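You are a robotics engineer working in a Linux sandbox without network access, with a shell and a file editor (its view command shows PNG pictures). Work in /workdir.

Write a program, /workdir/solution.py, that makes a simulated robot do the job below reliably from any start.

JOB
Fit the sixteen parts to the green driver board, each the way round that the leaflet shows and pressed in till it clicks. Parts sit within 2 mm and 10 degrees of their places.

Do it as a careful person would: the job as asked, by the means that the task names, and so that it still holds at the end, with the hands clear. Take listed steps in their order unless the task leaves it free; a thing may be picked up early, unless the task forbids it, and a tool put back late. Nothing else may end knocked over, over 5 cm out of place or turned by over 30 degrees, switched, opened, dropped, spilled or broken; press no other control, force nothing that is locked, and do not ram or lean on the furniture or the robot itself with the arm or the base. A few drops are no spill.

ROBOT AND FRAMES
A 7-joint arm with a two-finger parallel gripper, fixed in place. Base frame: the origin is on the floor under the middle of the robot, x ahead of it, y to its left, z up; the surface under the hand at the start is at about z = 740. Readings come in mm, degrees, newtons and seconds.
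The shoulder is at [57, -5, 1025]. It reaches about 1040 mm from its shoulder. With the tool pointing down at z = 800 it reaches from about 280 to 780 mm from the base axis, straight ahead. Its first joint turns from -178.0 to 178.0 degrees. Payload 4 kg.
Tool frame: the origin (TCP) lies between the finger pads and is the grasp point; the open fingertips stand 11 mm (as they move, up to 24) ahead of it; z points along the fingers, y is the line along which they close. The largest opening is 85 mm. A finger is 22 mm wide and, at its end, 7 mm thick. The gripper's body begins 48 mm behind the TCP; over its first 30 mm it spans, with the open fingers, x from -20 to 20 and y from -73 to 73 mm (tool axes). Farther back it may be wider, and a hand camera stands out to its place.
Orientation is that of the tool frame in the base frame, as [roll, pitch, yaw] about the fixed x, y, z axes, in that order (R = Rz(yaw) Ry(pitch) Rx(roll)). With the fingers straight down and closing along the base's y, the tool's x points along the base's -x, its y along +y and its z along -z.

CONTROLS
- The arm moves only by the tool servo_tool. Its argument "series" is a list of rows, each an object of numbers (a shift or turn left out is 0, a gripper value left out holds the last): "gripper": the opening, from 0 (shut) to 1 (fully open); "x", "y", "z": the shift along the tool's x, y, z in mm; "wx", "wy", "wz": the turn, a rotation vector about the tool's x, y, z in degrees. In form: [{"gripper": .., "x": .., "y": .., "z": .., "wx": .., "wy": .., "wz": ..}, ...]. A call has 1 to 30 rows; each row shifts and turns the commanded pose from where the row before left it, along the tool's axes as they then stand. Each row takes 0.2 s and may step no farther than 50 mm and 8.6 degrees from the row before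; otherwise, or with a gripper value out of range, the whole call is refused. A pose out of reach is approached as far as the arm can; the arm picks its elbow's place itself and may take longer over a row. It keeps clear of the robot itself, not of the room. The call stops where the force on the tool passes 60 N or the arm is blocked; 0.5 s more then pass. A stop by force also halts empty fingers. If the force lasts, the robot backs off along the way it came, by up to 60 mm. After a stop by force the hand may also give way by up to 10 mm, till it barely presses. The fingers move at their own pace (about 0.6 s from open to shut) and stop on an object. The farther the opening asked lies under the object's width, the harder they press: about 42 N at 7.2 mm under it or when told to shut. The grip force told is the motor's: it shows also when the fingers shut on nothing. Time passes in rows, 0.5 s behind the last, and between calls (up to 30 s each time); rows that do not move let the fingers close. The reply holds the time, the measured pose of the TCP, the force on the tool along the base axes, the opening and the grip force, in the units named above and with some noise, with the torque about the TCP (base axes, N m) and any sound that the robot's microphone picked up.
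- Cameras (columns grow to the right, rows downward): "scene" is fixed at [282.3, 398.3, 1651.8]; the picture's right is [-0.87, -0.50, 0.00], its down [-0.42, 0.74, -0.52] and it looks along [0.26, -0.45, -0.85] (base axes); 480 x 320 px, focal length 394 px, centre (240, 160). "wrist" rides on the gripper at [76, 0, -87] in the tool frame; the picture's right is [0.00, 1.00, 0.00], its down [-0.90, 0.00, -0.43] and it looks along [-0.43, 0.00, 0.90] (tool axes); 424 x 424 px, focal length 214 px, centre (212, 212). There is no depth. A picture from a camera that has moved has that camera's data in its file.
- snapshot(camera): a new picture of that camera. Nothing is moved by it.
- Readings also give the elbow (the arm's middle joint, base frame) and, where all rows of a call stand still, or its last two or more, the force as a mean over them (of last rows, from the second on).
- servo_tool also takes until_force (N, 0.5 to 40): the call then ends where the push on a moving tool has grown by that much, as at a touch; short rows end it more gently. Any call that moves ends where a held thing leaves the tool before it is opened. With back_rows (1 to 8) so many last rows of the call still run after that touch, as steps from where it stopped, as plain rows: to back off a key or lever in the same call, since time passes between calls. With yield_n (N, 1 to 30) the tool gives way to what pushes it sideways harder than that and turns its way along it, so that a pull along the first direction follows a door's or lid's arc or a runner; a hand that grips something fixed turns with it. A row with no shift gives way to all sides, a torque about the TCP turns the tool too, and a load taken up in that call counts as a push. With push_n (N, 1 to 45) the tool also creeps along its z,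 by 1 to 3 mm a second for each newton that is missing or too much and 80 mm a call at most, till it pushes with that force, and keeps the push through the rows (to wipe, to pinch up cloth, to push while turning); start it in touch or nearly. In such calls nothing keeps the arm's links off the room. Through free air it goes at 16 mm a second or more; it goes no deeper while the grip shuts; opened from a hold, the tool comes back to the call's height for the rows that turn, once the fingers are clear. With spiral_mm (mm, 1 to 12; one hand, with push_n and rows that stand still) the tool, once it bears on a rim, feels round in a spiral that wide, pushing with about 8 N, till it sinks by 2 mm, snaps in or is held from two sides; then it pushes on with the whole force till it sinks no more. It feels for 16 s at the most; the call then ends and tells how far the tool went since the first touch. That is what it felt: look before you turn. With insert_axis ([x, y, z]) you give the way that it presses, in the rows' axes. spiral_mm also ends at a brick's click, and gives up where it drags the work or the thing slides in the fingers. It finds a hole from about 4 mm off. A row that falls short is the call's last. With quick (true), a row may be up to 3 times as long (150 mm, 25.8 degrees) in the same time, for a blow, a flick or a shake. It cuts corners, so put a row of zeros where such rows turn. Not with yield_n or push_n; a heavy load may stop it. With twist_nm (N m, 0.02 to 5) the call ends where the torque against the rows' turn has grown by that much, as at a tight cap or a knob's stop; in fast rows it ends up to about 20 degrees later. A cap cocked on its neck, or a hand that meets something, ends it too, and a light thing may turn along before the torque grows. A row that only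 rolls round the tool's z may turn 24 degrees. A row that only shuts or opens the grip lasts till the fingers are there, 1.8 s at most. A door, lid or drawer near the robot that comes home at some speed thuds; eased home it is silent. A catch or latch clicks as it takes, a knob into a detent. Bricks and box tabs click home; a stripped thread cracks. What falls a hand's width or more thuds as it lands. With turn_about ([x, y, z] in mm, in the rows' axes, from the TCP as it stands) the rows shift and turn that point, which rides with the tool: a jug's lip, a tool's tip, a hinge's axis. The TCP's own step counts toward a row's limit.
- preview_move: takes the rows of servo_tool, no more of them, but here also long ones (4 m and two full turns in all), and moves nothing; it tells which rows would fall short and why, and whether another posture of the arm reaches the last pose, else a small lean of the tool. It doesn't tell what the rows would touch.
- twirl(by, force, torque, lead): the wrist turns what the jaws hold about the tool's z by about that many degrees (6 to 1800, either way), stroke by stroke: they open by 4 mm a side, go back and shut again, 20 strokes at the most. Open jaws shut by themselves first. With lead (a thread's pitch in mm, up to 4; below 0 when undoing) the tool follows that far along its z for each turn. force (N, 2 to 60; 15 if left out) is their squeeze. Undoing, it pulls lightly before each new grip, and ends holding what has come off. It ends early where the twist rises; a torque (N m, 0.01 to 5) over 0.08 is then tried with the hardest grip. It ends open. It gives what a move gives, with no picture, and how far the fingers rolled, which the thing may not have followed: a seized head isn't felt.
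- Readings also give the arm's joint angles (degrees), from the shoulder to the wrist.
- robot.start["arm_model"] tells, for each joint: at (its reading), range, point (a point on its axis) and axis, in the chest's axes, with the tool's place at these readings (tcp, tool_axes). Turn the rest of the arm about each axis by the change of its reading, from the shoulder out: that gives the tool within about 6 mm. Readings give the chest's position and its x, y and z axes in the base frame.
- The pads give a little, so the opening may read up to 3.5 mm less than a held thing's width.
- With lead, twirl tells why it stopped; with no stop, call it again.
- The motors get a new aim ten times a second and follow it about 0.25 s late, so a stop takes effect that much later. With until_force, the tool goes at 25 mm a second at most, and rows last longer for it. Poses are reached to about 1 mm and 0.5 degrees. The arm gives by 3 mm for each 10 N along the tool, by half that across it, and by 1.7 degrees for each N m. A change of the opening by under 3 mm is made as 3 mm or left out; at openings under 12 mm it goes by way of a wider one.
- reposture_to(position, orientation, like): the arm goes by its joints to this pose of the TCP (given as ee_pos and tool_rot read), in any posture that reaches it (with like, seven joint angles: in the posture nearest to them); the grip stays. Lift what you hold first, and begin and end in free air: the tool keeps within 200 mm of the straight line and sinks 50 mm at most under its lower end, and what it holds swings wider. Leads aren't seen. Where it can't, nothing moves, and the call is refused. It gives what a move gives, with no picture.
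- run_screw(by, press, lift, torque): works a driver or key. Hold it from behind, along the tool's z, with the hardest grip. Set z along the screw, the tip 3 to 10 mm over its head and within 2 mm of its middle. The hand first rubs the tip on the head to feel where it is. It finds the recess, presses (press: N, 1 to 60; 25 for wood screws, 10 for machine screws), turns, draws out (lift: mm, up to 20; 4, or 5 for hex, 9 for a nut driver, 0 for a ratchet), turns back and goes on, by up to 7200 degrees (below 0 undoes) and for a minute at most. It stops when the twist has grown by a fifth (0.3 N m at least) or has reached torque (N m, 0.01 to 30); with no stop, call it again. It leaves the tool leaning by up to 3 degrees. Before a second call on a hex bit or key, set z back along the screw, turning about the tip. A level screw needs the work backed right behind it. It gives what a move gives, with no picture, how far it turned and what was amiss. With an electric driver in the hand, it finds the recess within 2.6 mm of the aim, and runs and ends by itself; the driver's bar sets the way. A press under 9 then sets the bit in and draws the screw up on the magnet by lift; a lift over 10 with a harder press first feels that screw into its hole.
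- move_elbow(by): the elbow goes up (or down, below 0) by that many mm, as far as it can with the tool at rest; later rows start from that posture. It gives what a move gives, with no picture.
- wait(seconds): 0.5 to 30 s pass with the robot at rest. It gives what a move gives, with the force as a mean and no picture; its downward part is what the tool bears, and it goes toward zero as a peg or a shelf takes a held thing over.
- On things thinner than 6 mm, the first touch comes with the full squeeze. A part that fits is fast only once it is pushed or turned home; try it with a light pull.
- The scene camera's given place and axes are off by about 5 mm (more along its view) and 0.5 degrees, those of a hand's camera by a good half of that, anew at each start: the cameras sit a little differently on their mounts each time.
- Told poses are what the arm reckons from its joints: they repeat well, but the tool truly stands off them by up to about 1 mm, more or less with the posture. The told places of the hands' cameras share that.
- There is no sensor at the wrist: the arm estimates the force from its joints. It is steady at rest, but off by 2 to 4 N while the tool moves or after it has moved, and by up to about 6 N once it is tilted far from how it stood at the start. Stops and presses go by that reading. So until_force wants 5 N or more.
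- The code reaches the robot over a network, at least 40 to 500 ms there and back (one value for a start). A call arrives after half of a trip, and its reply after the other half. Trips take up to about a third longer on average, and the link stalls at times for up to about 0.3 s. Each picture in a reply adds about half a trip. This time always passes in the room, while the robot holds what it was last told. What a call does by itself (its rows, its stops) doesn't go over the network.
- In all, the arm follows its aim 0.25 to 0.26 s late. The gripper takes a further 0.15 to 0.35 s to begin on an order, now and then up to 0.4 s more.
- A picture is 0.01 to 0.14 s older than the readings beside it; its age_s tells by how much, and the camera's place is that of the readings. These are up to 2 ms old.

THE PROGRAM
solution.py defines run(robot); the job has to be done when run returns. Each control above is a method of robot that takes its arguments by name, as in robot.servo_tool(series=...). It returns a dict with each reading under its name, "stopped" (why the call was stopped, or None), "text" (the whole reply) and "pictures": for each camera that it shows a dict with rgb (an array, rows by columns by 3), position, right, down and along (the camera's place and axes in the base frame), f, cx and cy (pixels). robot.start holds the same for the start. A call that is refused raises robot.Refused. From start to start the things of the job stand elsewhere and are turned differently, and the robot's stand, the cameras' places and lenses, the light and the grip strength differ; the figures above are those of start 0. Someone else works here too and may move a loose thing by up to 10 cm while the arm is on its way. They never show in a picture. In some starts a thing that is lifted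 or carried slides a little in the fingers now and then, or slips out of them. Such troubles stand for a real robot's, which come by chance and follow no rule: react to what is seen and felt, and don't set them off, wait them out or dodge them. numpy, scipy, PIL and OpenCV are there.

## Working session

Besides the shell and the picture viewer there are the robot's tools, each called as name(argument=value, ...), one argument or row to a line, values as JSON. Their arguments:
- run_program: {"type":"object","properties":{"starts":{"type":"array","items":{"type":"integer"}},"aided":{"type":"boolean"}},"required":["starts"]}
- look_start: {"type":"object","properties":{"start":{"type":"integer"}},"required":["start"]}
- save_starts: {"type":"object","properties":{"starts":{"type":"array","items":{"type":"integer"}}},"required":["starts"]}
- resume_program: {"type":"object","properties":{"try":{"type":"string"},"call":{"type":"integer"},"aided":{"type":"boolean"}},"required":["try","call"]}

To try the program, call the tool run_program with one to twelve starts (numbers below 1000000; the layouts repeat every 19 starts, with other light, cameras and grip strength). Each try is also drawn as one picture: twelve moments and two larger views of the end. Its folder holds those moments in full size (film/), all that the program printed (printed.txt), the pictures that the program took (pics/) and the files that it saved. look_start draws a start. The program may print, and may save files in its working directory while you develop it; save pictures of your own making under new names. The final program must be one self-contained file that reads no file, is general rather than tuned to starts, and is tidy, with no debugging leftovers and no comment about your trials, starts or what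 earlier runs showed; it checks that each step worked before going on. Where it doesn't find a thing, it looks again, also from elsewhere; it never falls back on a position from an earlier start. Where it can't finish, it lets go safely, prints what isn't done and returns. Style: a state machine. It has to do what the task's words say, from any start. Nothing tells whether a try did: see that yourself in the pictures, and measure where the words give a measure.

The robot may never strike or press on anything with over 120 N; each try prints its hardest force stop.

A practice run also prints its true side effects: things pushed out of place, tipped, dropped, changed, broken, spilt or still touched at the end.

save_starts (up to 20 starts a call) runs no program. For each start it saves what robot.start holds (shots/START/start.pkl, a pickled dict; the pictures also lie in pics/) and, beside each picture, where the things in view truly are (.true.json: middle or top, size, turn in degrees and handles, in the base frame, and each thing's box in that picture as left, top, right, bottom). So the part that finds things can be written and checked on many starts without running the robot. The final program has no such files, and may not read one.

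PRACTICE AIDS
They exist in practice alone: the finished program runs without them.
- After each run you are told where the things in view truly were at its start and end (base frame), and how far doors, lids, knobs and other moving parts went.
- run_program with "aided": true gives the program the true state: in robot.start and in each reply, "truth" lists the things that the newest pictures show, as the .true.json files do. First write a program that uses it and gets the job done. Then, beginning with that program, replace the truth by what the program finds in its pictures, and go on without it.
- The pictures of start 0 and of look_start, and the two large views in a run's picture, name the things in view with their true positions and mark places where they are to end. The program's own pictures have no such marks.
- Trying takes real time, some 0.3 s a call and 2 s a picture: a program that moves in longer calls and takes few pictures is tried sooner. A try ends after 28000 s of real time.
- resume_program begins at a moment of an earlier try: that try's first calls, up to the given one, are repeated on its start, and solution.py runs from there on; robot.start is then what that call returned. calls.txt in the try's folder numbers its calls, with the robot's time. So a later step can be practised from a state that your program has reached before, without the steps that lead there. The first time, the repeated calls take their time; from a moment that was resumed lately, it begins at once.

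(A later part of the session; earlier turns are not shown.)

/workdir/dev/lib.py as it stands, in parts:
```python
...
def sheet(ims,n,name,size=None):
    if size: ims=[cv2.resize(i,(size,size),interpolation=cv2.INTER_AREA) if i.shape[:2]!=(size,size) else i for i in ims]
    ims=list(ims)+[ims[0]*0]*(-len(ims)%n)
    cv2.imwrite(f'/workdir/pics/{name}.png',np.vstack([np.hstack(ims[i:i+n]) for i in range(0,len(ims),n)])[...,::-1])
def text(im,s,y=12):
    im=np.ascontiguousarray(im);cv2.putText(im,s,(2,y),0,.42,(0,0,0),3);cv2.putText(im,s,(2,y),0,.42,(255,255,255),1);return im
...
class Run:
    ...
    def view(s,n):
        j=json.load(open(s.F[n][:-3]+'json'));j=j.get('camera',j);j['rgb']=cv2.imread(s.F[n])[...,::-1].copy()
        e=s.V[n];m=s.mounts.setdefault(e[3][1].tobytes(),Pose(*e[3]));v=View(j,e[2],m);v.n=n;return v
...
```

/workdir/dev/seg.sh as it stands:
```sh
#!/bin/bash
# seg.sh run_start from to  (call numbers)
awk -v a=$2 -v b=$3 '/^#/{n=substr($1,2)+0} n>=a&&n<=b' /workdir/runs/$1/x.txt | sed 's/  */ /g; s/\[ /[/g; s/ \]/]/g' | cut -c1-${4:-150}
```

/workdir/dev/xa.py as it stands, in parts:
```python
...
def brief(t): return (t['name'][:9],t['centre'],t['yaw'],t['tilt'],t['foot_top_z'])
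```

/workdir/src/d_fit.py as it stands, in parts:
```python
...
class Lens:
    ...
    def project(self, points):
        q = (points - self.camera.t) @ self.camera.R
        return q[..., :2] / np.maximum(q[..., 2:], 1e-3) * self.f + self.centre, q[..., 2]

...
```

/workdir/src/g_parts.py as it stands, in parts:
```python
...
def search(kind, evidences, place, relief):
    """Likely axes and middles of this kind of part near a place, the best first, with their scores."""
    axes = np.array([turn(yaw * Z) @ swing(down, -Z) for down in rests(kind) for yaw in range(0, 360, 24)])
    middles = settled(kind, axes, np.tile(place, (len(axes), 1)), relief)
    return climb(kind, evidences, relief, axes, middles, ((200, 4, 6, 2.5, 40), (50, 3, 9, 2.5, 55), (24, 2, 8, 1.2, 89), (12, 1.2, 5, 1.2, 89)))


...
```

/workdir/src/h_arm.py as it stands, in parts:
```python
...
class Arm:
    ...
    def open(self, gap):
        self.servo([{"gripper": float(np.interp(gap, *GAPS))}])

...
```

```bash
cd /workdir; cat > dev/brief.sh <<'E'
#!/bin/bash
# brief.sh run_start [from to]: one line per state
awk -v a=${2:-0} -v b=${3:-99999} '/^#/{n=substr($1,2)+0} n>=a&&n<=b' /workdir/runs/$1/x.txt | sed 's/  */ /g; s/\[ /[/g; s/ \]/]/g' | python3 -c "
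import sys,re
out='';last=None
for l in sys.stdin:
    l=l.strip()
    m=re.match(r'#(\d+) t\d+ (\w+) ?(.*)',l)
    if m:
        if last: out+=' '+last;last=None
        if m[2] in('INSPECT','SEEK'): out+='\n#%s %s %s'%(m[1],m[2][:4],re.sub(r'[(\',)]','',m[3]))
        elif m[2] not in('CHOOSE','WEIGH','RELEASE','ALIGN','CARRY'): out+=' '+m[2][:5]
    elif l.startswith('study'): last=re.sub(r' sup\d+| so.*|study [a-z ]+','',l)
    elif re.match('grasp|rough|dragging|spotted|INJ',l): out+=' <'+re.sub(r' s[25]\.\d|array|grasp ','',l)[:70]+'>'
    elif 'left the tool' in l: out+=' DROP'
    elif 'bear' in l:
        m=re.search(r'bear (\d+).*(depth \S+/|height )(\S+)',l)
        if m[1] not in('3','7') or 'pop' in l or 'snap' in l: out+=' '+m[3]+('*' if 'snap' in l else '')+('POP' if 'pop' in l else '')
    elif re.search('snap|pop|thud|crack|REFUSED|Trace|OUT OF',l): out+=' !'+l[-25:]
print(out)"
E
chmod +x dev/brief.sh; for s in 6 7 10; do echo == $s; dev/brief.sh 030_start$s; done
```

```text
== 6
 SURVE <spotted [('power ', [756, 32, 760]), ('relay', [526, -226, 765]), ('re>
#67 INSP chip 1 6 [664. 399.5 745.3] tilt179 mis0.24 lead0.02 PICK <40.6 w35.6 tilt+7> <INJECTED DROP> LOST
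#109 SEEK chip 1 <spotted [('chip', [501, 52, 772])]>
#133 INSP chip 1 6 [502.1 51.7 776.5] tilt176 mis0.28 lead0.00 DRAG <dragging [-60.9 15.8 5.7] ('-0.8 gap0 tilt+0', ([8.3, -30.9, -0.3]))>
#159 INSP chip 1 5 [506.7 25.8 773.5] tilt154 mis0.39 lead0.13 PICK <27.0 w35.6 tilt-7> STAGE
#198 INSP chip 1 6 [416. 333. 749.2] tilt89 mis0.33 lead0.04 PICK <11.5 w35.6 tilt+29> INSER 0.7 3.2 5.9* VERIF
#258 INSP driver 4 6 [510.3 199.7 759.6] tilt0 mis0.60 lead0.80 PICK <1.8 w15.1 tilt+0> <INJECTED DROP> LOST
#296 SEEK driver 4 <spotted [('driver', [549, 70, 774])]>
#315 INSP driver 4 6 [549.1 70. 775.3] tilt1 mis0.47 lead0.96
#336 INSP driver 4 4 [532. 313.4 761.8] tilt21 mis0.45 lead0.97 DRAG <dragging [55.9 252.5 -9.7] ('-0.8 gap0 tilt+0', ([-12.7, 12.7, 0.3]))>
#358 INSP driver 4 4 [514.2 311.2 759.9] tilt94 mis0.44 lead0.61 PICK <9.0 w15.1 tilt+42> INSER 5.1 3.3 3.3 3.4 INSER 4.4 3.4 3.4 3.9 VERIF PRESS 5.9 VERIF 3 [485.3 13.2 780.7] tilt94 mis0.49 lead0.65
#435 INSP driver 4 <spotted [('driver', [858, 287, 748])]> 6 [485.3 12.9 780.5] tilt94 mis0.46 lead0.49 PICK <9.5 w15.1 tilt-42> RESUR
#494 INSP driver 4 2 [838.5 263.5 736.9] tilt69 sup-187 mis0.11 lead0.01
#502 INSP driver 4 3 [842.4 204.3 747.9] tilt132 mis0.23 lead0.32 PICK <None> <rough 9.9 w30.0 tilt-19> PUT_A
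#529 INSP driver 4 3 [415.7 337.7 747.7] tilt131 mis0.23 lead0.25 PICK <28.8 w15.1 tilt-10> STAGE
#561 INSP driver 4 5 [379.2 384.1 750.9] tilt179 mis0.23 lead0.13 PICK <20.7 w15.1 tilt+45> STAGE
#598 INSP driver 4 3 [417.2 322.8 751.] tilt93 mis0.44 lead0.48 PICK <9.4 w15.1 tilt-33> INSER 4.6 2.6 2.6 4.1 VERIF 3 [480.4 18. 776.4] tilt1 mis0.37 lead1.18 PRESS 1.4 2.4* VERIF
#654 INSP plug 8 3 [520.7 257.5 759.6] tilt0 mis0.18 lead0.23 PICK <1.5 w15.6 tilt+0> <INJECTED DROP> LOST
#689 SEEK plug 8 <spotted [('plug', [640, 44, 776]), ('driver', [550, 70, 776])]>
#710 INSP plug 8 3 [639.3 44.1 775.3] tilt87 mis0.10 lead0.33 DRAG <dragging [69.7 -37.8 2.7] ('-0.8 gap0 tilt+0', ([-17.4, -4.7, 0.2]))>
#727 INSP plug 8 3 [638.3 44.3 775.1] tilt87 mis0.13 lead0.40 PICK <14.8 w20.0 tilt-30>
#743 INSP plug 8 3 [638.2 44.4 775.7] tilt87 mis0.14 lead0.44 PICK <15.5 w20.0 tilt-37> STAGE
#773 INSP plug 8 3 [417.2 335.2 747.] tilt90 mis0.20 lead0.30 PICK <6.3 w15.6 tilt+53> INSER 0.7 2.6 5.7* VERIF
#816 INSP yellow fuse 12 3 [832. -285. 742.8] tilt88 mis0.22 lead0.39 PICK <9.9 w18.8 tilt+35> <INJECTED DROP> LOST
#845 SEEK yellow fuse 12 <spotted [('yellow', [541, 11, 766])]>
#868 INSP yellow fuse 12 6 [539.5 10.2 767.3] tilt88 mis0.39 lead0.76 DRAG <dragging [-36.2 -36.3 -4.] ('-0.3 gap0 tilt+9', ([18. , 0. , -0.2]))>
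#897 INSP yellow fuse 12 6 [550.2 12.7 767.5] tilt88 mis0.36 lead0.71 PICK <None> <rough 12.6 w24.0 tilt-29> PUT_A
#938 INSP yellow fuse 12 6 [415.6 337.1 742.9] tilt86 mis0.31 lead0.28 PICK <9.6 w18.8 tilt+34> INSER 2.1 4.2 6.9* VERIF
#990 INSP red fuse 13 3 [513.9 -146.4 751.6] tilt89 mis0.26 lead0.35 PICK <9.5 w18.8 tilt-36> <INJECTED DROP> LOST
#1020 SEEK red fuse 13 <spotted [('red fu', [608, 128, 767])]>
#1038 INSP red fuse 13 3 [608.3 126. 768.6] tilt86 mis0.24 lead0.41 DRAG <dragging [66.4 49.8 -3.4] ('-0.2 gap0 tilt+9', ([12.7, 12.7, -0.1]))>
#1058 INSP red fuse 13 6 [607.5 130.2 767.8] tilt87 mis0.30 lead0.57 PICK <None> <rough 11.3 w24.0 tilt+0> DROP PUT_A LOST
#1099 SEEK red fuse 13 <spotted [('red fu', [605, 132, 770])]>
#1121 INSP red fuse 13 6 [604.8 131.6 767.9] tilt86 mis0.31 lead0.57 PICK <None> <rough 11.9 w24.0 tilt+0> DRAG <dragging [64.9 56.3 -4.] ('-0.4 gap0 tilt+9', ([18.6, 69.5, 0.2]))>
#1151 INSP red fuse 13 3 [603.4 153.2 760.2] tilt32 mis0.12 lead0.66 PICK <5.3 w18.8 tilt-12> <rough 6.9 w22.0 tilt+0> PUT_A
#1181 INSP red fuse 13 3 [414.2 340.3 743.2] tilt87 mis0.24 lead0.33 PICK <10.7 w18.8 tilt+50> INSER 0.7 2.5 5.7* VERIF !OUT OF TIME LEAVE
== 7
 SURVE <spotted [('relay', [644, -230, 772]), ('relay', [761, 0, 763]), ('powe>
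#56 INSP chip 1 3 [657.8 429.2 750.4] tilt16 mis0.34 lead0.11 PICK <6.5 w35.6 tilt-26> <INJECTED DROP> LOST
#86 SEEK chip 1 <spotted [('chip', [517, 71, 774])]>
#108 INSP chip 1 6 [517.5 70.3 775.] tilt147 mis0.52 lead0.06 DRAG <dragging [-71.7 13.3 1.1] ('-0.8 gap0 tilt+0', ([17.4, 4.7, -0.1]))>
#136 INSP chip 1 6 [521.2 73.4 774.7] tilt88 mis0.93 lead0.06 PICK <24.6 w35.6 tilt-1> STAGE
#177 INSP chip 1 6 [548.2 -53.5 758.8] tilt89 mis0.83 lead0.04 PICK <11.5 w35.6 tilt+59> INSER 0.6 2.9 5.2* VERIF
#232 INSP driver 4 6 [486.7 363.9 748.9] tilt108 mis0.63 lead0.98 PICK <23.5 w20.1 tilt-48> <INJECTED DROP> LOST
#277 SEEK driver 4 <spotted [('driver', [796, 4, 759])]>
#298 INSP driver 4 5 [781.3 206.6 760.2] tilt0 mis0.45 lead0.82 DRAG <dragging [224.1 31.6 -14.5] ('-0.4 gap0 tilt+9', ([-50. , 0. , 0.1]))>
#324 INSP driver 4 6 [781.2 206.7 760.6] tilt0 mis0.52 lead0.80 PICK <3.9 w20.1 tilt-14> INSER 2.0 6.6 6.7 6.8 6.9* VERIF
#372 INSP plug 8 6 [472.4 299.5 751.3] tilt1 mis0.26 lead0.11 PICK <1.5 w12.6 tilt-1> <INJECTED DROP> LOST
#413 SEEK plug 8 <spotted [('plug', [804, 350, 747])]>
#435 INSP plug 8 3 [782.8 337.1 756.9] tilt88 mis0.11 lead0.28 DRAG <dragging [278.1 151.1 -18.1] ('0.6 gap0 tilt+19', ([0., -32., 0.]))>
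#454 INSP plug 8 3 [782.1 336.6 757.1] tilt89 mis0.12 lead0.21 PICK <14.5 w15.6 tilt+22> STAGE
#483 INSP plug 8 3 [380.3 383.7 747.7] tilt90 mis0.17 lead0.20 PICK <6.0 w15.6 tilt+52> INSER 1.0 2.6 6.5* VERIF
#526 INSP yellow fuse 12 6 [662.9 -273.1 753.2] tilt88 mis0.41 lead0.24 PICK <None> <rough 7.9 w20.0 tilt+0> PUT_A
#568 INSP yellow fuse 12 6 [541.4 -164.3 752.8] tilt87 mis0.40 lead0.32 PICK <10.5 w18.8 tilt+35> <INJECTED DROP> LOST
#607 SEEK yellow fuse 12 <spotted [('yellow', [569, 40, 770])]>
#628 INSP yellow fuse 12 6 [567.3 40.3 769.4] tilt87 mis0.59 lead0.44 DRAG <dragging [-38.3 -34.4 -4.6] ('0.4 gap44 tilt+0', ([15.6, -9. , -0.]))>
#658 INSP yellow fuse 12 6 [581.2 37.9 768.6] tilt89 mis0.48 lead0.66 PICK <None> <rough 13.8 w26.0 tilt-19> DRAG <dragging [-26.5 -42.2 -5.4] ('0.5 gap0 tilt+9', ([15.6, 9. , -0.]))>
#683 INSP yellow fuse 12 6 [584.7 44.6 768.7] tilt89 mis0.38 lead0.78 PICK <29.1 w18.8 tilt+29> <rough 13.7 w24.0 tilt-30> DROP PUT_A LOST
#718 SEEK yellow fuse 12 <spotted [('yellow', [578, 45, 769])]>
#740 INSP yellow fuse 12 6 [577.4 44.8 768.5] tilt88 mis0.49 lead0.78 PICK <14.2 w18.8 tilt-43>
#763 INSP yellow fuse 12 6 [577.2 44.6 768.5] tilt87 mis0.43 lead0.68 PICK <14.5 w18.8 tilt+42> INSER 1.5 2.8 4.4 4.4 4.4 VERIF PRESS 2.2 -2.0* VERIF
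#832 INSP red fuse 13 6 [520.3 -126.5 751.9] tilt87 mis0.36 lead0.31 PICK <11.4 w18.8 tilt-27> <INJECTED DROP> LOST
#867 SEEK red fuse 13 <spotted [('red fu', [631, 155, 770])]>
#897 INSP red fuse 13 6 [631.1 156.1 770.1] tilt83 mis0.46 lead0.24 DRAG <dragging [65.6 46.4 -4.2] ('-0.2 gap0 tilt+9', ([9. , 15.6, -0.]))>
#927 INSP red fuse 13 6 [630.5 163.6 769.7] tilt89 mis0.49 lead0.45 PICK <11.8 w18.8 tilt+52> INSER -0.3 1.7 3.0 4.0 4.0 VERIF PRESS 0.6 -1.9* VERIF LEAVE
== 10
 SURVE <spotted [('relay', [795, 64, 764]), ('contro', [741, 167, 762]), ('rel>
#66 INSP chip 1 3 [650.7 254.7 760.1] tilt1 mis0.31 lead0.15 PICK <3.5 w35.6 tilt+1> DROP <INJECTED DROP> LOST
#100 SEEK chip 1 <spotted [('chip', [667, 118, 755])]>
#122 INSP chip 1 3 [665.8 116.5 759.1] tilt13 mis0.27 lead0.17 DRAG <dragging [-105.9 -105.7 -12.6] ('-0.7 gap0 tilt+0', ([72. , 0. , 0.6])>
#140 INSP chip 1 3 [653.3 114.5 761.2] tilt94 mis0.36 lead0.18 PICK <30.9 w35.6 tilt-22> STAGE
#173 INSP chip 1 5 [419.8 331.7 749.3] tilt88 mis0.43 lead0.16 PICK <11.6 w35.6 tilt-28> INSER -0.4 2.2 4.3* VERIF
#226 INSP driver 4 6 [599.6 158.8 766.1] tilt1 mis0.49 lead1.00 PICK <1.8 w15.1 tilt+1> <INJECTED DROP> LOST
#263 SEEK driver 4 <spotted [('driver', [604, -29, 776])]>
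#284 INSP driver 4 3 [603.7 -28.4 775.8] tilt1 mis0.35 lead1.10 DRAG <dragging [-10. 19.2 4.] ('-0.7 gap0 tilt+0', ([17.4, -4.7, 0.2]))>
#301 INSP driver 4 5 [593.2 -27.1 775.5] tilt0 mis0.45 lead1.08 PICK <3.3 w15.1 tilt-7> ! way there; nothing moved ! way there; nothing moved ! way there; nothing moved PUT_A
#347 INSP driver 4 3 [540.8 91.6 759.4] tilt0 mis0.29 lead0.77 PICK <2.2 w15.1 tilt+7> INSER 5.3 6.4* VERIF
#393 INSP plug 8 3 [778.8 193.9 760.5] tilt0 mis0.14 lead0.26 PICK <2.2 w12.6 tilt+15> <INJECTED DROP> LOST
#424 SEEK plug 8
#446 INSP plug 8 3 [506.7 157.7 759.2] tilt1 mis0.18 lead0.17 DRAG <dragging [37.5 -184.6 -10.8] ('-0.7 gap0 tilt+0', ([-4.7, 17.4, -0.2])>
#464 INSP plug 8 <spotted [('plug', [641, 327, 746])]> 3 [517.3 146.1 756.6] tilt88 mis0.17 lead0.23 PICK <6.7 w15.6 tilt+43> INSER -0.7 1.6 5.1* VERIF
#507 INSP yellow fuse 12 3 [633.5 -245.8 758.3] tilt89 mis0.21 lead0.38 PICK <18.4 w18.8 tilt-6> <INJECTED DROP> LOST
#536 SEEK yellow fuse 12 <spotted [('yellow', [615, 36, 766])]>
#557 INSP yellow fuse 12 6 [615.5 33. 768.2] tilt88 mis0.61 lead0.70 DRAG <dragging [-37.2 -37.2 -3.5] ('0.3 gap28 tilt+9', ([9. , -15.6, 0.2]))>
#587 INSP yellow fuse 12 6 [615.7 33.1 768.3] tilt88 mis0.47 lead0.53 PICK <11.0 w18.8 tilt-36> DROP DROP PUT_A LOST
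#619 SEEK yellow fuse 12 <spotted [('yellow', [617, 33, 769])]>
#639 INSP yellow fuse 12 6 [616.2 33.3 768.] tilt87 mis0.35 lead0.47 PICK <10.6 w18.8 tilt+42> INSER 0.7 2.3 6.2* VERIF
#695 INSP red fuse 13 4 [645.5 -336.3 758.2] tilt87 mis0.27 lead0.21 PICK <20.0 w18.8 tilt+5> <INJECTED DROP> LOST
#726 SEEK red fuse 13 <spotted [('red fu', [535, -72, 767])]>
#749 INSP red fuse 13 6 [535.5 -71. 766.6] tilt88 mis0.41 lead0.28 DRAG <dragging [66.2 43.6 -4.8] ('0.2 gap0 tilt-9', ([4.7, 17.4, -0.1]))>
#777 INSP red fuse 13 6 [538.1 -85.2 773.5] tilt87 mis0.35 lead0.12 PICK <16.4 w4.4 tilt-20> STAGE
#824 INSP red fuse 13 3 [419.2 -333.3 749.7] tilt88 mis0.13 lead0.16 PICK <7.2 w4.4 tilt+51> INSER 0.9 3.4 6.3 6.4 13.5 VERIF PRESS 3.1 -1.1* VERIF LEAVE
```

```bash
cd /workdir && grep -h "at grip" runs/030*/x.txt | awk '{print $5,$7,$9}' | paste -sd'|' | cut -c1-1500; grep -h -A4 "dragging" runs/030*/x.txt | sed 's/  */ /g' | grep -v "INSPECT\|repos\|cannot" | cut -c1-150 | head -70
```

```text
5.6 6.3 -0.4/-0.5|0.1 -0.1 0.4/0.5|1.5 3.9 0.8/0.8|5.3 5.9 0.5/0.6|2.0 3.3 0.3/0.4|6.2 7.2 -0.0/0.2|3.2 4.9 1.3/1.2|1.8 2.9 1.0/0.9|1.3 0.6 1.0/1.0|-0.0 0.2 1.3/0.6|0.2 -0.0 1.0/1.0|1.6 0.7 1.0/0.9|2.8 0.2 -0.5/-0.2|2.9 -0.2 0.2/0.2|1.3 2.4 -0.2/-0.3|1.8 3.6 0.0/-0.0|2.5 5.1 1.1/1.0|5.5 6.5 0.2/0.2|2.0 3.0 0.7/0.8|0.7 -0.3 -0.0/0.1|0.4 1.6 0.1/0.2|2.3 2.8 -0.1/-0.0|3.5 4.0 0.6/0.7|2.1 2.5 0.9/0.7|7.5 8.1 0.4/0.4|2.5 3.2 0.6/0.4|1.8 1.6 0.4/0.4|0.4 0.0 0.5/0.5|0.4 -0.1 0.9/0.7|-0.1 0.3 1.0/1.0|-0.0 -0.1 0.3/0.4|0.4 0.2 0.8/1.0|0.4 0.3 -2.0/-2.5|0.4 0.2 1.0/1.1|1.7 3.2 0.4/0.8|1.9 2.6 -0.7/-0.8|7.1 9.7 1.5/1.6|1.4 4.3 1.1/0.8|6.1 7.5 1.2/1.2|7.4 9.1 1.1/1.2|2.6 4.7 1.5/1.6|1.6 2.5 1.0/0.9|0.4 1.2 2.0/1.9|-0.1 0.7 1.6/1.6|0.4 -0.4 -0.7/-0.7|-0.7 -1.2 -0.6/-0.6|-0.1 0.5 0.9/1.1|0.4 -0.9 -0.2/-0.3
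 dragging [-105.9 -105.7 -12.6] ('-0.7 gap0 tilt+0', array([72. , 0. , 0.6]))
 #136 servo {'push_n': 5} [666.8 120.3 790.1] F [-0.8 1.6 4.7] gap 0.0 
 #137 servo {'push_n': 5} [598.7 102.1 773.3] F [4. 0.1 4. ] gap 0.0 
 study chip 2 [654.1 114.5 760.4] tilt91 sup894 mis0.17 lead0.22 so0.93
--
 dragging [-10. 19.2 4. ] ('-0.7 gap0 tilt+0', array([17.4, -4.7, 0.2]))
 #298 servo {'push_n': 5} [607.6 -28.6 810. ] F [ 1.1 -1.6 6.2] gap 0.0 
 #299 servo {'push_n': 5} [589.8 -28.2 809.8] F [ 1.6 -1.8 5.3] gap 0.0 
 study driver 2 [593. -27. 775.6] tilt0 sup84 mis0.53 lead0.99 so1.00
--
 dragging [ 37.5 -184.6 -10.8] ('-0.7 gap0 tilt+0', array([-4.7, 17.4, -0.2]))
 #461 servo {'push_n': 5} [509.7 159.1 793.1] F [-0.8 -1.8 5.2] gap 0.0 
 #462 servo {'push_n': 5} [519.6 144.8 796. ] F [ 0.7 -0.2 3.3] gap 0.0 
 study plug 2 [517.4 146.4 757. ] tilt87 sup736 mis0.19 lead0.21 so0.97
--
 dragging [-37.2 -37.2 -3.5] ('0.3 gap28 tilt+9', array([ 9. , -15.6, 0.2]))
 #583 servo {'push_n': 5} [626.7 12.2 797.1] F [-1.6 -0.6 4.7] gap 28.0 
 #584 servo {'push_n': 5} [614.8 24.8 794.9] F [ 1. -4. 4.7] gap 28.4 
 study yellow fuse 2 [615.9 33.2 768.3] tilt87 sup345 mis0.34 lead0.58 so1.00
--
 dragging [66.2 43.6 -4.8] ('0.2 gap0 tilt-9', array([ 4.7, 17.4, -0.1]))
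 #774 servo {'push_n': 5} [542. -78.3 794.2] F [-1.5 -1.2 5.2] gap 0.0 
 #775 servo {'push_n': 5} [540.9 -96.4 791.5] F [-0.5 -1.4 0.8] gap 0.0 
 study red fuse 2 [537.6 -85.6 774.4] tilt84 sup60 mis0.42 lead0.16 so0.97
--
 dragging [-60.9 15.8 5.7] ('-0.8 gap0 tilt+0', array([ 8.3, -30.9, -0.3]))
 #155 servo [505.9 51.4 805.1] F [-1.9 1.7 -0.6] gap 0.0 stopped in row 8: TOUCH 
 #156 servo {'push_n': 5} [506.1 51.6 804.9] F [-3.4 2.2 5.8] gap 0.0 
 #157 servo {'push_n': 5} [524.2 25.3 805.2] F [-2.6 3.7 5.9] gap 0.0 
--
 dragging [ 55.9 252.5 -9.7] ('-0.8 gap0 tilt+0', array([-12.7, 12.7, 0.3]))
 #354 servo {'push_n': 5} [528.6 316.6 795.8] F [-1. -1. 5.2] gap 0.0 
 #355 servo {'push_n': 5} [511. 324.2 793.2] F [-0.9 0.6 1.9] gap 0.0 
 study driver 2 [514.4 311.4 759.7] tilt94 sup391 mis0.47 lead0.46 so0.98
--
 dragging [ 69.7 -37.8 2.7] ('-0.8 gap0 tilt+0', array([-17.4, -4.7, 0.2]))
 #723 servo {'push_n': 5} [642.9 41.1 807.4] F [-1.5 0.8 4.5] gap 0.0 
 #724 servo {'push_n': 5} [630.6 34.9 809.4] F [0. 4.4 8.6] gap 0.0 
 study plug 2 [637.8 44.5 778.4] tilt92 sup170 mis0.24 lead0.12 so0.99
--
 dragging [-36.2 -36.3 -4. ] ('-0.3 gap0 tilt+9', array([18. , 0. , -0.2]))
 #893 servo {'push_n': 5} [540.4 10.9 794.1] F [-1. 0.5 5.3] gap 0.0 
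 #894 servo {'push_n': 5} [556.3 16.6 794.1] F [-4.8 -0.7 6.5] gap 0.0 
 study yellow fuse 2 [550.3 13. 767.1] tilt88 sup59 mis0.30 lead0.73 so1.00
--
 dragging [66.4 49.8 -3.4] ('-0.2 gap0 tilt+9', array([12.7, 12.7, -0.1]))
 #1054 servo {'push_n': 5} [611.7 129.3 794.7] F [-2.1 0.1 4.1] gap 0.0 
 #1055 servo {'push_n': 5} [618.2 145.7 791.7] F [-0.1 1.7 0.8] gap 0.0 
 study red fuse 2 [607.6 130.2 767.7] tilt87 sup433 mis0.39 lead0.39 so0.97
--
 dragging [64.9 56.3 -4. ] ('-0.4 gap0 tilt+9', array([18.6, 69.5, 0.2]))
 #1147 servo {'push_n': 5} [612.1 132.6 794.9] F [ 0.7 -0.5 4.6] gap 0.0 
 #1148 servo {'push_n': 5} [608.4 199.9 780. ] F [ 1.7 -7.1 4.8] gap 0.0 
 study red fuse 2 [603.3 153.2 760.3] tilt31 sup301 mis0.11 lead0.35 so0.99
--
 dragging [-71.7 13.3 1.1] ('-0.8 gap0 tilt+0', array([17.4, 4.7, -0.1]))
 #133 servo {'push_n': 5} [514.6 66.9 806.3] F [-1.1 -0.3 4.5] gap 0.0 
 #134 servo {'push_n': 5} [528.8 77.8 805.9] F [-1.5 -1.2 2.9] gap 0.0 
--
 dragging [224.1 31.6 -14.5] ('-0.4 gap0 tilt+9', array([-50. , 0. , 0.1]))
 #321 servo {'push_n': 5} [787.2 207. 796.3] F [-1.4 0. 5.2] gap 0.0 
 #322 servo {'push_n': 5} [741.1 187.1 782.3] F [-0.1 1. 0.8] gap 0.0 
 study driver 2 [778.8 205.5 762.3] tilt5 sup446 mis0.51 lead0.76 so0.93
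--
 dragging [278.1 151.1 -18.1] ('0.6 gap0 tilt+19', array([ 0., -32., 0.]))
 #450 servo {'push_n': 5} [788.5 340.4 789.3] F [-1.9 0. 5.7] gap 0.0 
 #451 servo {'push_n': 5} [801. 311. 784.1] F [-1.1 1.3 1.4] gap 0.0 
 study plug 2 [782.5 336.6 757.1] tilt88 sup710 mis0.09 lead0.28 so1.00
--
 dragging [-38.3 -34.4 -4.6] ('0.4 gap44 tilt+0', array([15.6, -9. , -0. ]))
```

```bash
cd /workdir && sed -n 1,285p src/g_parts.py
```

```text
# --------------------------------------------------------------------------- finding the parts

TONE_LOW, TONE_STEP, TONE_BINS = np.float32([2.6, -1.4, -1.8]), np.float32([0.1, 0.05, 0.05]), (32, 64, 64)
RANDOM = np.random.default_rng(0)


def tone_bins(tone):
    cell = np.clip(((tone - TONE_LOW) / TONE_STEP).astype("i4"), 0, np.subtract(TONE_BINS, 1))
    return (cell[..., 0] * TONE_BINS[1] + cell[..., 1]) * TONE_BINS[2] + cell[..., 2]


def tone_counts(bins, sigma):
    counts = np.bincount(bins.ravel(), minlength=math.prod(TONE_BINS)).astype("f4")
    return ndimage.gaussian_filter(counts.reshape(TONE_BINS), sigma, truncate=3).ravel()


@functools.cache
def tone_spread(colour, count=60000):
    """How often a colour shows in each tone: under shade, glare, colour cast and blur with its neighbours."""
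    rng = np.random.default_rng(0)
    lit = colour * np.exp(rng.normal(-0.03, 0.3, (count, 1)) + rng.normal(0, 0.045, (count, 3)))
    glare = rng.uniform(0, 1, (count, 1)) * rng.choice([20, 130, 220], (count, 1), p=[0.67, 0.25, 0.08])
    rgb = (lit ** 2.2 + glare ** 2.2) ** (1 / 2.2)
    share = rng.uniform(0, 0.4, (count, 1)) * (rng.random((count, 1)) < 0.25)
    rgb += share * (rng.uniform(20, 200, (count, 1)) * np.exp(rng.normal(0, 0.15, (count, 3))) - rgb)
    return tone_counts(tone_bins(tones(np.clip(rgb + rng.normal(0, 2, (count, 3)), 0, 255))), (0.8, 1.2, 1.2)) / count


def plain_areas(view, pixels):
    """The pixels of smooth areas that are larger than any part."""
    tone = blur(tones(view.rgb), 1)
    slope = sum(cv2.Sobel(tone, cv2.CV_32F, dx, dy, ksize=1, scale=0.5) ** 2 for dx, dy in ((1, 0), (0, 1))).sum(2)
    smooth = slope < max(0.03 ** 2, 5 * np.median(slope))
    _, labels = cv2.connectedComponents(cv2.erode(smooth.astype("u1"), np.ones((3, 3), "u1")), connectivity=4)
    depth = (view.camera.t[2] - TRAY) / np.maximum(-view.rays(pixels)[..., 2], 0.3)
    areas = np.bincount(labels.ravel(), ((depth / view.f) ** 2).ravel())
    return grow((labels > 0) & (areas > 1800)[labels], 1)


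def surroundings(tone, region, plain):
    """For each pixel: the tone of the nearest plain ground, how far that can be trusted, and how much brighter than usual it shows."""
    core = ~grow(~plain, 3) & np.isin(region, (0, 2, 3))
    if not core.any():
        return tone, 0, 0
    distance, nearest = ndimage.distance_transform_edt(~core, return_indices=True)
    local = (blur(tone * core[..., None], 4) / (blur(core.astype("f4"), 4)[..., None] + 1e-6))[tuple(nearest)]
    trust = np.clip(2 - distance / 30, 0, 1).astype("f4") * (region == region[tuple(nearest)])
    usual = np.where((region == 0) & (local[..., 1] - local[..., 2] > 0.36), tones(WOOD)[0], tones([colours[0] for colours in REGION_COLOURS])[region, 0])
    return local, trust, trust * np.clip(local[..., 0] - usual, -0.5, 0.7)


MAT, WOOD, CLOTH = (98, 98, 98), (200, 160, 108), (45, 120, 175)
REGION_COLOURS = [[MAT, WOOD], [MAT, WOOD, CLOTH], [(160, 176, 188)], [(230, 168, 172)], [(95, 96, 100), COLOURS["black"]], [(60, 116, 74)],
                  [(200, 190, 160), (120, 114, 98), (70, 68, 62)]]


class Evidence:
    """For each pixel of a view and each material, the log odds that it shows that material rather than what should be there.

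    The ground falls into regions: open table, the rest of the room, tray, foam, the board's base, its green top and the label.
    The odds are kept as levels of one byte.
    """

    ZERO, SCALE = 128, 50

    def __init__(self, view, ground, board, bodies):
        self.view, whole = view, (0, 0, *view.size)
        tone = tones(view.rgb)
        bins = tone_bins(tone)
        pixels = np.dstack(np.meshgrid(*(np.arange(n) + 0.5 for n in view.size)))
        region = np.where(ground.is_open(view.on_level(pixels, TABLE + 5)) & (view.rays(pixels)[..., 2] < 0), 0, 1)
        for shape, pose, numbers in ((TRAY_SHAPE, ground.tray, (2, 3)), (LABEL_SHAPE, ground.tray, (6, 6)), (BOARD_SHAPE, board, (4, 5))):
            label = shape.draw(view, pose, whole)[0]
            region = np.where(label < 0, region, np.where(label < FACES, *numbers))
        known, nearest = np.full(bins.shape, -1), np.full(bins.shape, np.inf, "f4")
        for shape, pose in bodies:
            if window := shape.window(view, pose, 1):
                crop = np.s_[window[1]:window[3], window[0]:window[2]]
                label, depth = shape.draw(view, pose, window)
                known[crop] = np.where(depth < nearest[crop], shape.material[label], known[crop])
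                nearest[crop] = np.minimum(nearest[crop], depth)
        self.blind, self.hidden_from = grow(np.isfinite(view.fingers), 2), (nearest + 2).astype("f2")
        plain = plain_areas(view, pixels) & ~self.blind
        expected = 0
        for number, colours in enumerate(REGION_COLOURS):
            chosen = bins[(region == number) & ~self.blind & (known < 0) & (plain | (number in (1, 4, 5)))]
            spread = np.mean([tone_spread(colour) for colour in colours], 0)
            if len(chosen) > 200:
                spread = 0.1 * spread + 0.9 * (tone_counts(chosen, (1.2, 0.8, 0.8)) + 1500 * spread) / (len(chosen) + 1500)
            expected = expected + blur((region == number).astype("f4"), 2) * spread[bins]
        local, trust, gain = surroundings(tone, region, plain)
        deviation = (tone - local) / np.float32([0.11, 0.05, 0.05])
        expected = expected + 0.7 * trust * (0.058 * np.exp(-(deviation ** 2).sum(2) / 2) - expected)
        dimmed = tone_bins(tone - np.multiply.outer(gain, X.astype("f4")))
        likely = np.array([0.4 * tone_spread(colour)[bins] + 0.6 * tone_spread(colour)[dimmed] for colour in COLOURS.values()])
        for number in np.unique(known[known >= 0]):
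            expected = np.maximum(expected, likely[number] * grow(known == number, 1))
        anything = likely.mean(0) + 1e-9
        odds = np.log((0.87 * likely + (0.03 * anything + 0.1 * expected)) / (0.9 * expected + 0.1 * anything))
        on_board = np.isin(region, (4, 5))
        odds[:, on_board] = np.maximum(odds[:, on_board], np.minimum(np.log(likely[:, on_board] / 5e-5 + 0.01), 0))
        odds = np.minimum(odds, np.where(plain, np.float32(0), np.float32(2.3)))
        odds[:, self.blind] = 0
        odds[:, [0, -1]] = odds[:, :, [0, -1]] = 0
        self.levels, self.softened = (odds * self.SCALE + (self.ZERO + 0.5)).astype("u1"), {}

    def soft(self, sigma):
        if sigma not in self.softened:
            self.softened[sigma] = np.array([blur(levels, sigma) for levels in self.levels])
        return self.softened[sigma]

    @classmethod
    def odds(cls, levels):
        return (levels - np.float32(cls.ZERO)) / cls.SCALE


def sphere(count):
    z, bearing = 1 - (2 * np.arange(count) + 1) / count, np.arange(count) * math.pi * (3 - math.sqrt(5))
    return np.c_[np.sqrt(1 - z * z) * np.cos(bearing), np.sqrt(1 - z * z) * np.sin(bearing), z]


SIGHT_LINES = sphere(200)


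@functools.cache
def skin(kind, count=360):
    """For each line of sight: points on the part's visible surface, their materials and the area that they cover."""
    shape, points, materials, areas = SHAPES[kind], [], [], []
    for line in SIGHT_LINES:
        lens = Lens(Pose(swing(Z, -line), shape.middle + 300 * line), 300 * 28 / shape.radius, (56, 56))
        label, depth = shape.draw(lens, Pose(), (0, 0, 56, 56))
        rows, columns = np.nonzero(label >= 0)
        chosen = (np.arange(count) * 0.618034 % 1 * len(rows)).astype(int)
        areas.append(len(rows) * (shape.radius / 28) ** 2)
        rows, columns = rows[chosen], columns[chosen]
        points.append(lens.camera.t + lens.rays(np.c_[columns, rows] + 0.5) * depth[rows, columns, None] - shape.middle)
        materials.append(shape.material[label[rows, columns]])
    return np.array(points, "f4").transpose(0, 2, 1), np.array(materials, "i4"), np.array(areas)


def support(kind, evidences, axes, middles, sigma, count):
    """The log odds, times mm^2 and as a mean over the views, for the part with these axes and middles."""
    points, materials, areas = skin(kind)
    totals = []
    for evidence in evidences:
        view = evidence.view
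        line = (np.einsum("nij,ni->nj", axes, view.camera.t - middles) @ SIGHT_LINES.T).argmax(1)
        q = (view.camera.R.T @ axes).astype("f4") @ points[line, :, :count] + ((middles - view.camera.t) @ view.camera.R).astype("f4")[..., None]
        scale = np.float32(view.f) / np.maximum(q[:, 2], 1)
        u, v = (np.clip((q[:, i] * scale + np.float32(view.centre[i])).astype("i4"), 0, view.size[i] - 1) for i in (0, 1))
        pixels = v * view.size[0] + u
        levels = evidence.soft(sigma).take(materials[line, :count] * evidence.blind.size + pixels)
        levels[q[:, 2] > evidence.hidden_from.take(pixels)] = evidence.ZERO
        totals.append(evidence.odds(levels.mean(1)) * areas[line])
    return np.average(np.sort(totals, 0), 0, [0.4] + [1] * (len(totals) - 1))


@functools.cache
def rests(kind):
    """The directions, in the part's frame, that can point down while it rests on a level ground."""
    shape, downs = SHAPES[kind], []
    for plane in sorted(shape.hull.equations, key=lambda e: -(e[:3] @ shape.middle + e[3])):
        foot = shape.middle - (plane[:3] @ shape.middle + plane[3]) * plane[:3]
        if (shape.hull.equations @ np.append(foot, 1)).max() < 0.6 and all(angle_between(plane[:3], d) > 30 for d in downs):
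            downs.append(plane[:3])
    return np.array(downs)


CUBE_TURNS = Rotation.create_group("O").as_matrix()


def strain(kind, axes, middles, relief):
    """The share of their support that poses lose by floating, sinking in or not resting on a face."""
    if relief is None:
        return np.zeros(len(axes))
    shape = SHAPES[kind]
    tips = (shape.tips - shape.middle) @ axes.transpose(0, 2, 1) + middles[:, None]
    floor = relief.under(tips)
    level = np.ptp(floor, axis=1) < 1
    gap = np.abs((tips[..., 2] - floor).min(1))
    lean = np.degrees(np.arccos(np.minimum(-axes[:, 2] @ rests(kind).T, 1).max(1)))
    if kind == "capacitor":
        lean = np.minimum(lean, np.degrees(np.arcsin(np.minimum(np.abs(axes[:, 2, 2]), 1))))
    cores = middles + axes @ (weight_middle(kind) - shape.middle)
    buried = np.clip(relief.under(cores) - cores[:, 2], 0, 6)
    return np.where(level, 0.02, 0.008) * np.clip(gap - 0.7, 0, 5) + np.where(level, 0.008, 0.001) * np.clip(lean - 1, 0, 15) + 0.25 * buried


def climb(kind, evidences, relief, axes, middles, stages):
    """Random hill climbing on many poses at once. Gives the distinct ones, the best first, with their scores."""
    for parents, shift, angle, sigma, count in stages:
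        axes, middles = axes[:parents], middles[:parents]
        for _ in range(2):
            children = 5 + 150 // len(axes)
            noise = RANDOM.normal(size=(len(axes), children, 6)) * (np.arange(children) > 0)[:, None]
            noise[:, ::2, 2:5] *= 0.2
            tried_axes = Rotation.from_rotvec(noise[..., 3:].reshape(-1, 3) * angle, degrees=True).as_matrix() @ np.repeat(axes, children, 0)
            tried_middles = (middles[:, None] + noise[..., :3] * shift).reshape(-1, 3)
            scores = support(kind, evidences, tried_axes, tried_middles, sigma, count)
            scores -= np.maximum(scores, skin(kind)[2].mean()) * strain(kind, tried_axes, tried_middles, relief)
            best = scores.reshape(-1, children).argmax(1) + children * np.arange(len(axes))
            best = best[np.argsort(-scores[best])]
            axes, middles, scores = tried_axes[best], tried_middles[best], scores[best]
        likeness = np.max([np.einsum("aij,bij->ab", axes, axes @ twin) for twin in twins(kind)], 0)
        alike = np.triu(likeness > 1 + 2 * math.cos(math.radians(14)), 1).any(0)
        axes, middles, scores = axes[~alike], middles[~alike], scores[~alike]
    return axes, middles, scores


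def settled(kind, axes, middles, relief):
    """The middles at which parts with these axes touch the relief."""
    tips = (SHAPES[kind].tips - SHAPES[kind].middle) @ axes.transpose(0, 2, 1) + middles[:, None]
    return middles - np.clip(relief.clearance(tips), -30, 30)[:, None] * Z


def search(kind, evidences, place, relief):
    """Likely axes and middles of this kind of part near a place, the best first, with their scores."""
    axes = np.array([turn(yaw * Z) @ swing(down, -Z) for down in rests(kind) for yaw in range(0, 360, 24)])
    middles = settled(kind, axes, np.tile(place, (len(axes), 1)), relief)
    return climb(kind, evidences, relief, axes, middles, ((200, 4, 6, 2.5, 40), (50, 3, 9, 2.5, 55), (24, 2, 8, 1.2, 89), (12, 1.2, 5, 1.2, 89)))


def locate(kind, evidences, earlier, relief, others):
    """Searches around a part's earlier pose, tries the best poses every way round and fits them. Gives sightings, the best first."""
    shape, views = SHAPES[kind], [evidence.view for evidence in evidences]
    axes, middles, _ = search(kind, evidences, earlier @ shape.middle, relief)
    axes, middles = np.vstack([axes, earlier.R[None]]), np.vstack([middles, earlier @ shape.middle])
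    turns = [turn(roll * Z) @ flip for roll in range(0, 360, 30) for flip in (np.eye(3), turn(180 * X))] if kind == "capacitor" else CUBE_TURNS
    turned, core = (axes[:2, None] @ turns).reshape(-1, 3, 3), weight_middle(kind)
    places = np.repeat(middles[:2] + axes[:2] @ (core - shape.middle), len(turns), 0) - turned @ (core - shape.middle)
    axes, middles = np.vstack([axes, turned]), np.vstack([middles, (places + settled(kind, turned, places, relief)) / 2])
    axes, middles, scores = climb(kind, evidences, relief, axes, middles, ((99, 1.2, 4, 1.2, 89), (28, 0.8, 4, 0.6, 144), (20, 0.4, 2, 0.6, 144)))
    area = skin(kind)[2].mean()
    poses = [Pose(R, t - R @ shape.middle) for R, t, score in zip(axes, middles, scores) if score >= scores[0] - 0.2 * max(scores[0], area)]

    def fitted(poses, softs, known=()):
        sightings = sorted([*known, *(Sighting(kind, *refine(kind, views, pose, others, softs), evidences, relief) for pose in poses)], key=lambda s: -s.rating)
        return [s for i, s in enumerate(sightings) if not any(s.matches(other) for other in sightings[:i])]

    faint = scores[0] < 0.5 * area
    sightings = fitted([earlier, *poses[:20 if faint else 9]], (2.6, 2, 1.6, 1.1, 0.8)[0 if faint else 2:])
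    for _ in range(2):
        best = sightings[0]
        flips = [best.pose @ Pose(turn(180 * axis), core) @ Pose(t=-core) for axis in (X, Y, Z)]
        sightings = fitted(flips, (1.6, 1.1, 0.8), sightings)
        if sightings[0].matches(best):
            break
    return fitted([s.pose for s in sightings[:3]], (1.4, 1.0, 0.8, 0.7, 0.7))


class Sighting:
    """A part as the pictures show it: its pose, how well that is known and how well it fits."""

    def __init__(self, kind, pose, information, misfit, evidences, relief):
        self.kind, self.pose, self.information, self.misfit = kind, pose, information, misfit
        self.shape, self.middle, self.views = SHAPES[kind], pose @ SHAPES[kind].middle, [e.view for e in evidences]
        self.support = float(support(kind, evidences, pose.R[None], self.middle[None], 0.6, 360)[0])
        self.scale = max(self.support, skin(kind)[2].mean())
        self.rating = self.support + self.scale * (math.log(0.2 / (misfit + 0.03)) / 4 - strain(kind, pose.R[None], self.middle[None], relief)[0] / 2)

    def stands_out(self):
        """The share of the part's pixels whose colours are rare in its surroundings."""
        shares = [0.0]
        for view in self.views:
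            if window := self.shape.window(view, self.pose, 9):
                crop = np.s_[window[1]:window[3], window[0]:window[2]]
                body, clear = self.shape.draw(view, self.pose, window)[0] >= 0, np.isinf(view.fingers[crop])
                tone = tones(blur(view.rgb[crop], 0.7)) / np.float32([0.14, 0.07, 0.07])
                inner, outer = (tone[mask & clear][::3] for mask in (body, grow(body, 8) & ~grow(body, 3)))
                if min(len(inner), len(outer)) > 10:
                    shares.append(((spatial.distance.cdist(inner, outer) < 1).mean(1) < 0.04).mean())
        return sum(shares) / max(len(shares) - 1, 1)

    def is_real(self):
        misfit, strength = 1 if self.information is None else self.misfit, self.support / skin(self.kind)[2].mean()
        needed = [rarity for most, least, rarity in ((0.25, -0.3, 0.8), (0.3, 0.03, 0.28), (math.inf, 0.1, 0.42)) if misfit < most and strength > least]
        return bool(needed) and self.stands_out() > min(needed)

    def overlaps(self, other):
        return any((a.shape.hull.equations @ np.append(a.pose.inv() @ b.middle, 1)).max() < 2 for a, b in ((self, other), (other, self)))

    def matches(self, other, angle=14):
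        return min(self.pose.angle_to(other.pose @ Pose(twin)) for twin in twins(self.kind)) < angle
```

```bash
cd /workdir && sed -n 338,360p src/g_parts.py; cat dev/s1.py; dev/seg.sh 030_start6 296 336; cat > /tmp/t.py <<'E'
exec(open('dev/lib.py').read())
ims=[]
for d,a,b,place in (('030_start7',278,298,(576,94,773)),('030_start7',414,435,(652,81,776)),('030_start10',425,446,(526,4,774)),('030_start6',316,336,(551,70,775))):
    R=Run(d);row=[]
    for n in sorted(R.V):
        if a<=n<=b:
            v=R.view(n);uv,_=v.project(np.array(place,float));l,t=(uv-30).astype(int);pad=cv2.copyMakeBorder(v.rgb,200,200,200,200,0);l=int(np.clip(l,-190,540));t=int(np.clip(t,-190,540))
            row.append(text(cv2.resize(pad[t+200:t+260,l+200:l+260],None,fx=3.5,fy=3.5,interpolation=cv2.INTER_CUBIC),str(n)))
    ims+=(row+[row[0]*0]*6)[:6]
sheet(ims,6,'t')
E
python3 /tmp/t.py
```

```text
def spot_parts(evidences, wanted, ground, relief, is_new):
    """Rough sightings of the wanted kinds of part (a count for each) that are not yet explained in the views."""
    field = np.dstack([FIELD, relief.under(FIELD) + 6])
    projections = [evidence.view.project(field) for evidence in evidences]
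    weights = [sample((~e.blind).astype("f4"), uv) * (depth > 40) * (200 / np.maximum(depth, 150)) ** 3 for e, (uv, depth) in zip(evidences, projections)]
    options = []
    for kind, count in wanted.items():
        odds = sum(weight * sample(blur(e.odds(e.levels[main_materials(kind)].max(0)), 2.5), uv) for e, (uv, _), weight in zip(evidences, projections, weights))
        odds = np.where(ground.open & (sum(weights) > 0.05), odds / (sum(weights) + 0.05), -9).astype("f4")
        peaks = np.argwhere((odds == cv2.dilate(odds, np.ones((7, 7), "u1"))) & (odds > -0.7))
        for cell in sorted(map(tuple, peaks), key=lambda cell: -odds[cell])[:count + 5]:
            if near := showing(evidences, field[cell], 3):
                axes, middles, _ = search(kind, near, field[cell], relief)
                options.append(Sighting(kind, Pose(axes[0], middles[0] - axes[0] @ SHAPES[kind].middle), None, 0.17, near, relief))
    found = []
    for option in sorted(options, key=lambda s: -s.support):
        room = sum(s.kind == option.kind for s in found) < wanted[option.kind]
        if room and is_new(option) and not any(map(option.overlaps, found)) and option.is_real():
            found.append(option)
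    return found
exec(open('dev/lib.py').read())
# replays of "study" on parts on the board
CASES=[('028_start12',172),('028_start12',189),('028_start12',201),('028_start3',607),('028_start3',614),('028_start14',1020),('028_start12',1118)]#[('028_start12',172),('028_start12',189),('028_start12',201),('028_start3',607),('028_start3',614),('028_start3',754),('028_start12',1097),('028_start14',1020),('028_start12',1118)]
def one(c):
    R=Run(c[0]);out=[]
    S=[e for e in R.EV if e[0]=='study' and e[1][-1]<=c[1]];e=S[-1];e=[x for x in S if x[1][0]==e[1][0] and x[2]==S[-1][2]][-1]
    G,B,st=R.ground(e[1][0]);kind=e[2];views=[R.view(n) for n in e[1]]
    prev=[x for x in R.EV if x[0] in('study','verify') and x[2]==kind and x[1][-1]<=e[1][0]][-1];earlier=Pose(*prev[3])
    bodies=[(s.shape,B@s.mouth) for s in SOCKETS]+[(SHAPES[SOCKETS[i].kind],B@Pose(*p)) for i,p in st['fitted'].items()]
    rel=G.relief.with_bodies([(BOARD_SHAPE,B)]+bodies);E=[Evidence(v,G,B,bodies) for v in views]
    r=locate(kind,E,earlier,rel,bodies);T=sum((R.truth(n,kind) for n in e[1][-1:]),[]);t=min(T,key=lambda t:np.linalg.norm(t['centre']-r[0].middle)) if T else None
    s='%s %s %s truth %s tilt %s\n'%(c,kind,e[1],t and t['centre'],t and t.get('tilt'))
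    for x in r: s+='     %s tilt%d sup%d mis%.2f rat%d so%.2f real%d lead%.2f\n'%(x.middle,angle_between(x.pose.R[:,2],Z),x.support,x.misfit,x.rating,x.stands_out(),x.is_real(),lead(r))
    if c[0].endswith('3'):
        T=Sighting(kind,*refine(kind,views,Pose(*R.get('verify',597)[0][3]),bodies),E,rel);s+='   TRUE %s sup%d mis%.2f rat%d %s\n'%(T.middle,T.support,T.misfit,T.rating,[int(support(kind,[e],T.pose.R[None],T.middle[None],0.6,360)[0]) for e in E])
        def om(e):
            lab=SHAPES[kind].draw(e.view,T.pose,(0,0,424,424))[0];m=np.where(lab>=0,SHAPES[kind].material[lab],main_materials(kind)[-1])
            o=e.odds(np.take_along_axis(e.levels,m[None],0)[0]);v=View.__new__(View);v.__dict__=dict(e.view.__dict__);v.rgb=np.dstack([np.clip(-o*110,0,255),np.clip(o*110,0,255),0*o]).astype('u1');return overlay(v,SHAPES[kind],T.pose,half=40,scale=2,col=(255,255,255))
        print([v.rgb[tuple(v.project(T.pose@np.array([0,3,19.7]))[0].astype(int)[::-1])] for v in views])
        return s,[x for e in (E*2)[:4] for x in (overlay(e.view,SHAPES[kind],T.pose,half=40,scale=2),om(e))]
    return s,[overlay(v,SHAPES[kind],r[0].pose,half=40,scale=2) for v in (views*4)[:8]]
O=pmap(one,CASES);print(''.join(o[0] for o in O));sheet([i for o in O for i in o[1]],8,'a')
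#296 t455 SEEK ('driver', 4)
 spotted [('driver', [549, 70, 774])]
#315 t476 CHOOSE 
#315 t476 INSPECT ('driver', 4)
 study driver 2 [549.2 69.9 775.3] tilt2 sup196 mis0.70 lead1.14 so1.00
 study driver 3 [549.2 69.9 775.2] tilt2 sup59 mis0.54 lead1.08 so1.00
 study driver 4 [549.1 69.9 775.3] tilt2 sup71 mis0.53 lead1.01 so1.00
 study driver 5 [549.1 70. 775.3] tilt2 sup66 mis0.53 lead0.99 so1.00
 study driver 6 [549.1 70. 775.3] tilt1 sup23 mis0.47 lead0.96 so1.00
#336 t513 CHOOSE 
#336 t513 INSPECT ('driver', 4)
 study driver 2 [532.3 313.5 761.5] tilt20 sup440 mis0.63 lead1.12 so1.00
 study plug 2 [579.6 351.1 759.] tilt1 sup710 mis0.13 lead0.28 so1.00
 study plug 2 [521.2 258.2 759.2] tilt0 sup418 mis0.08 lead0.11 so1.00
 study driver 3 [532.1 313.3 761.7] tilt21 sup406 mis0.48 lead1.06 so1.00
 study driver 4 [532. 313.4 761.8] tilt21 sup421 mis0.45 lead0.97 so0.99
```

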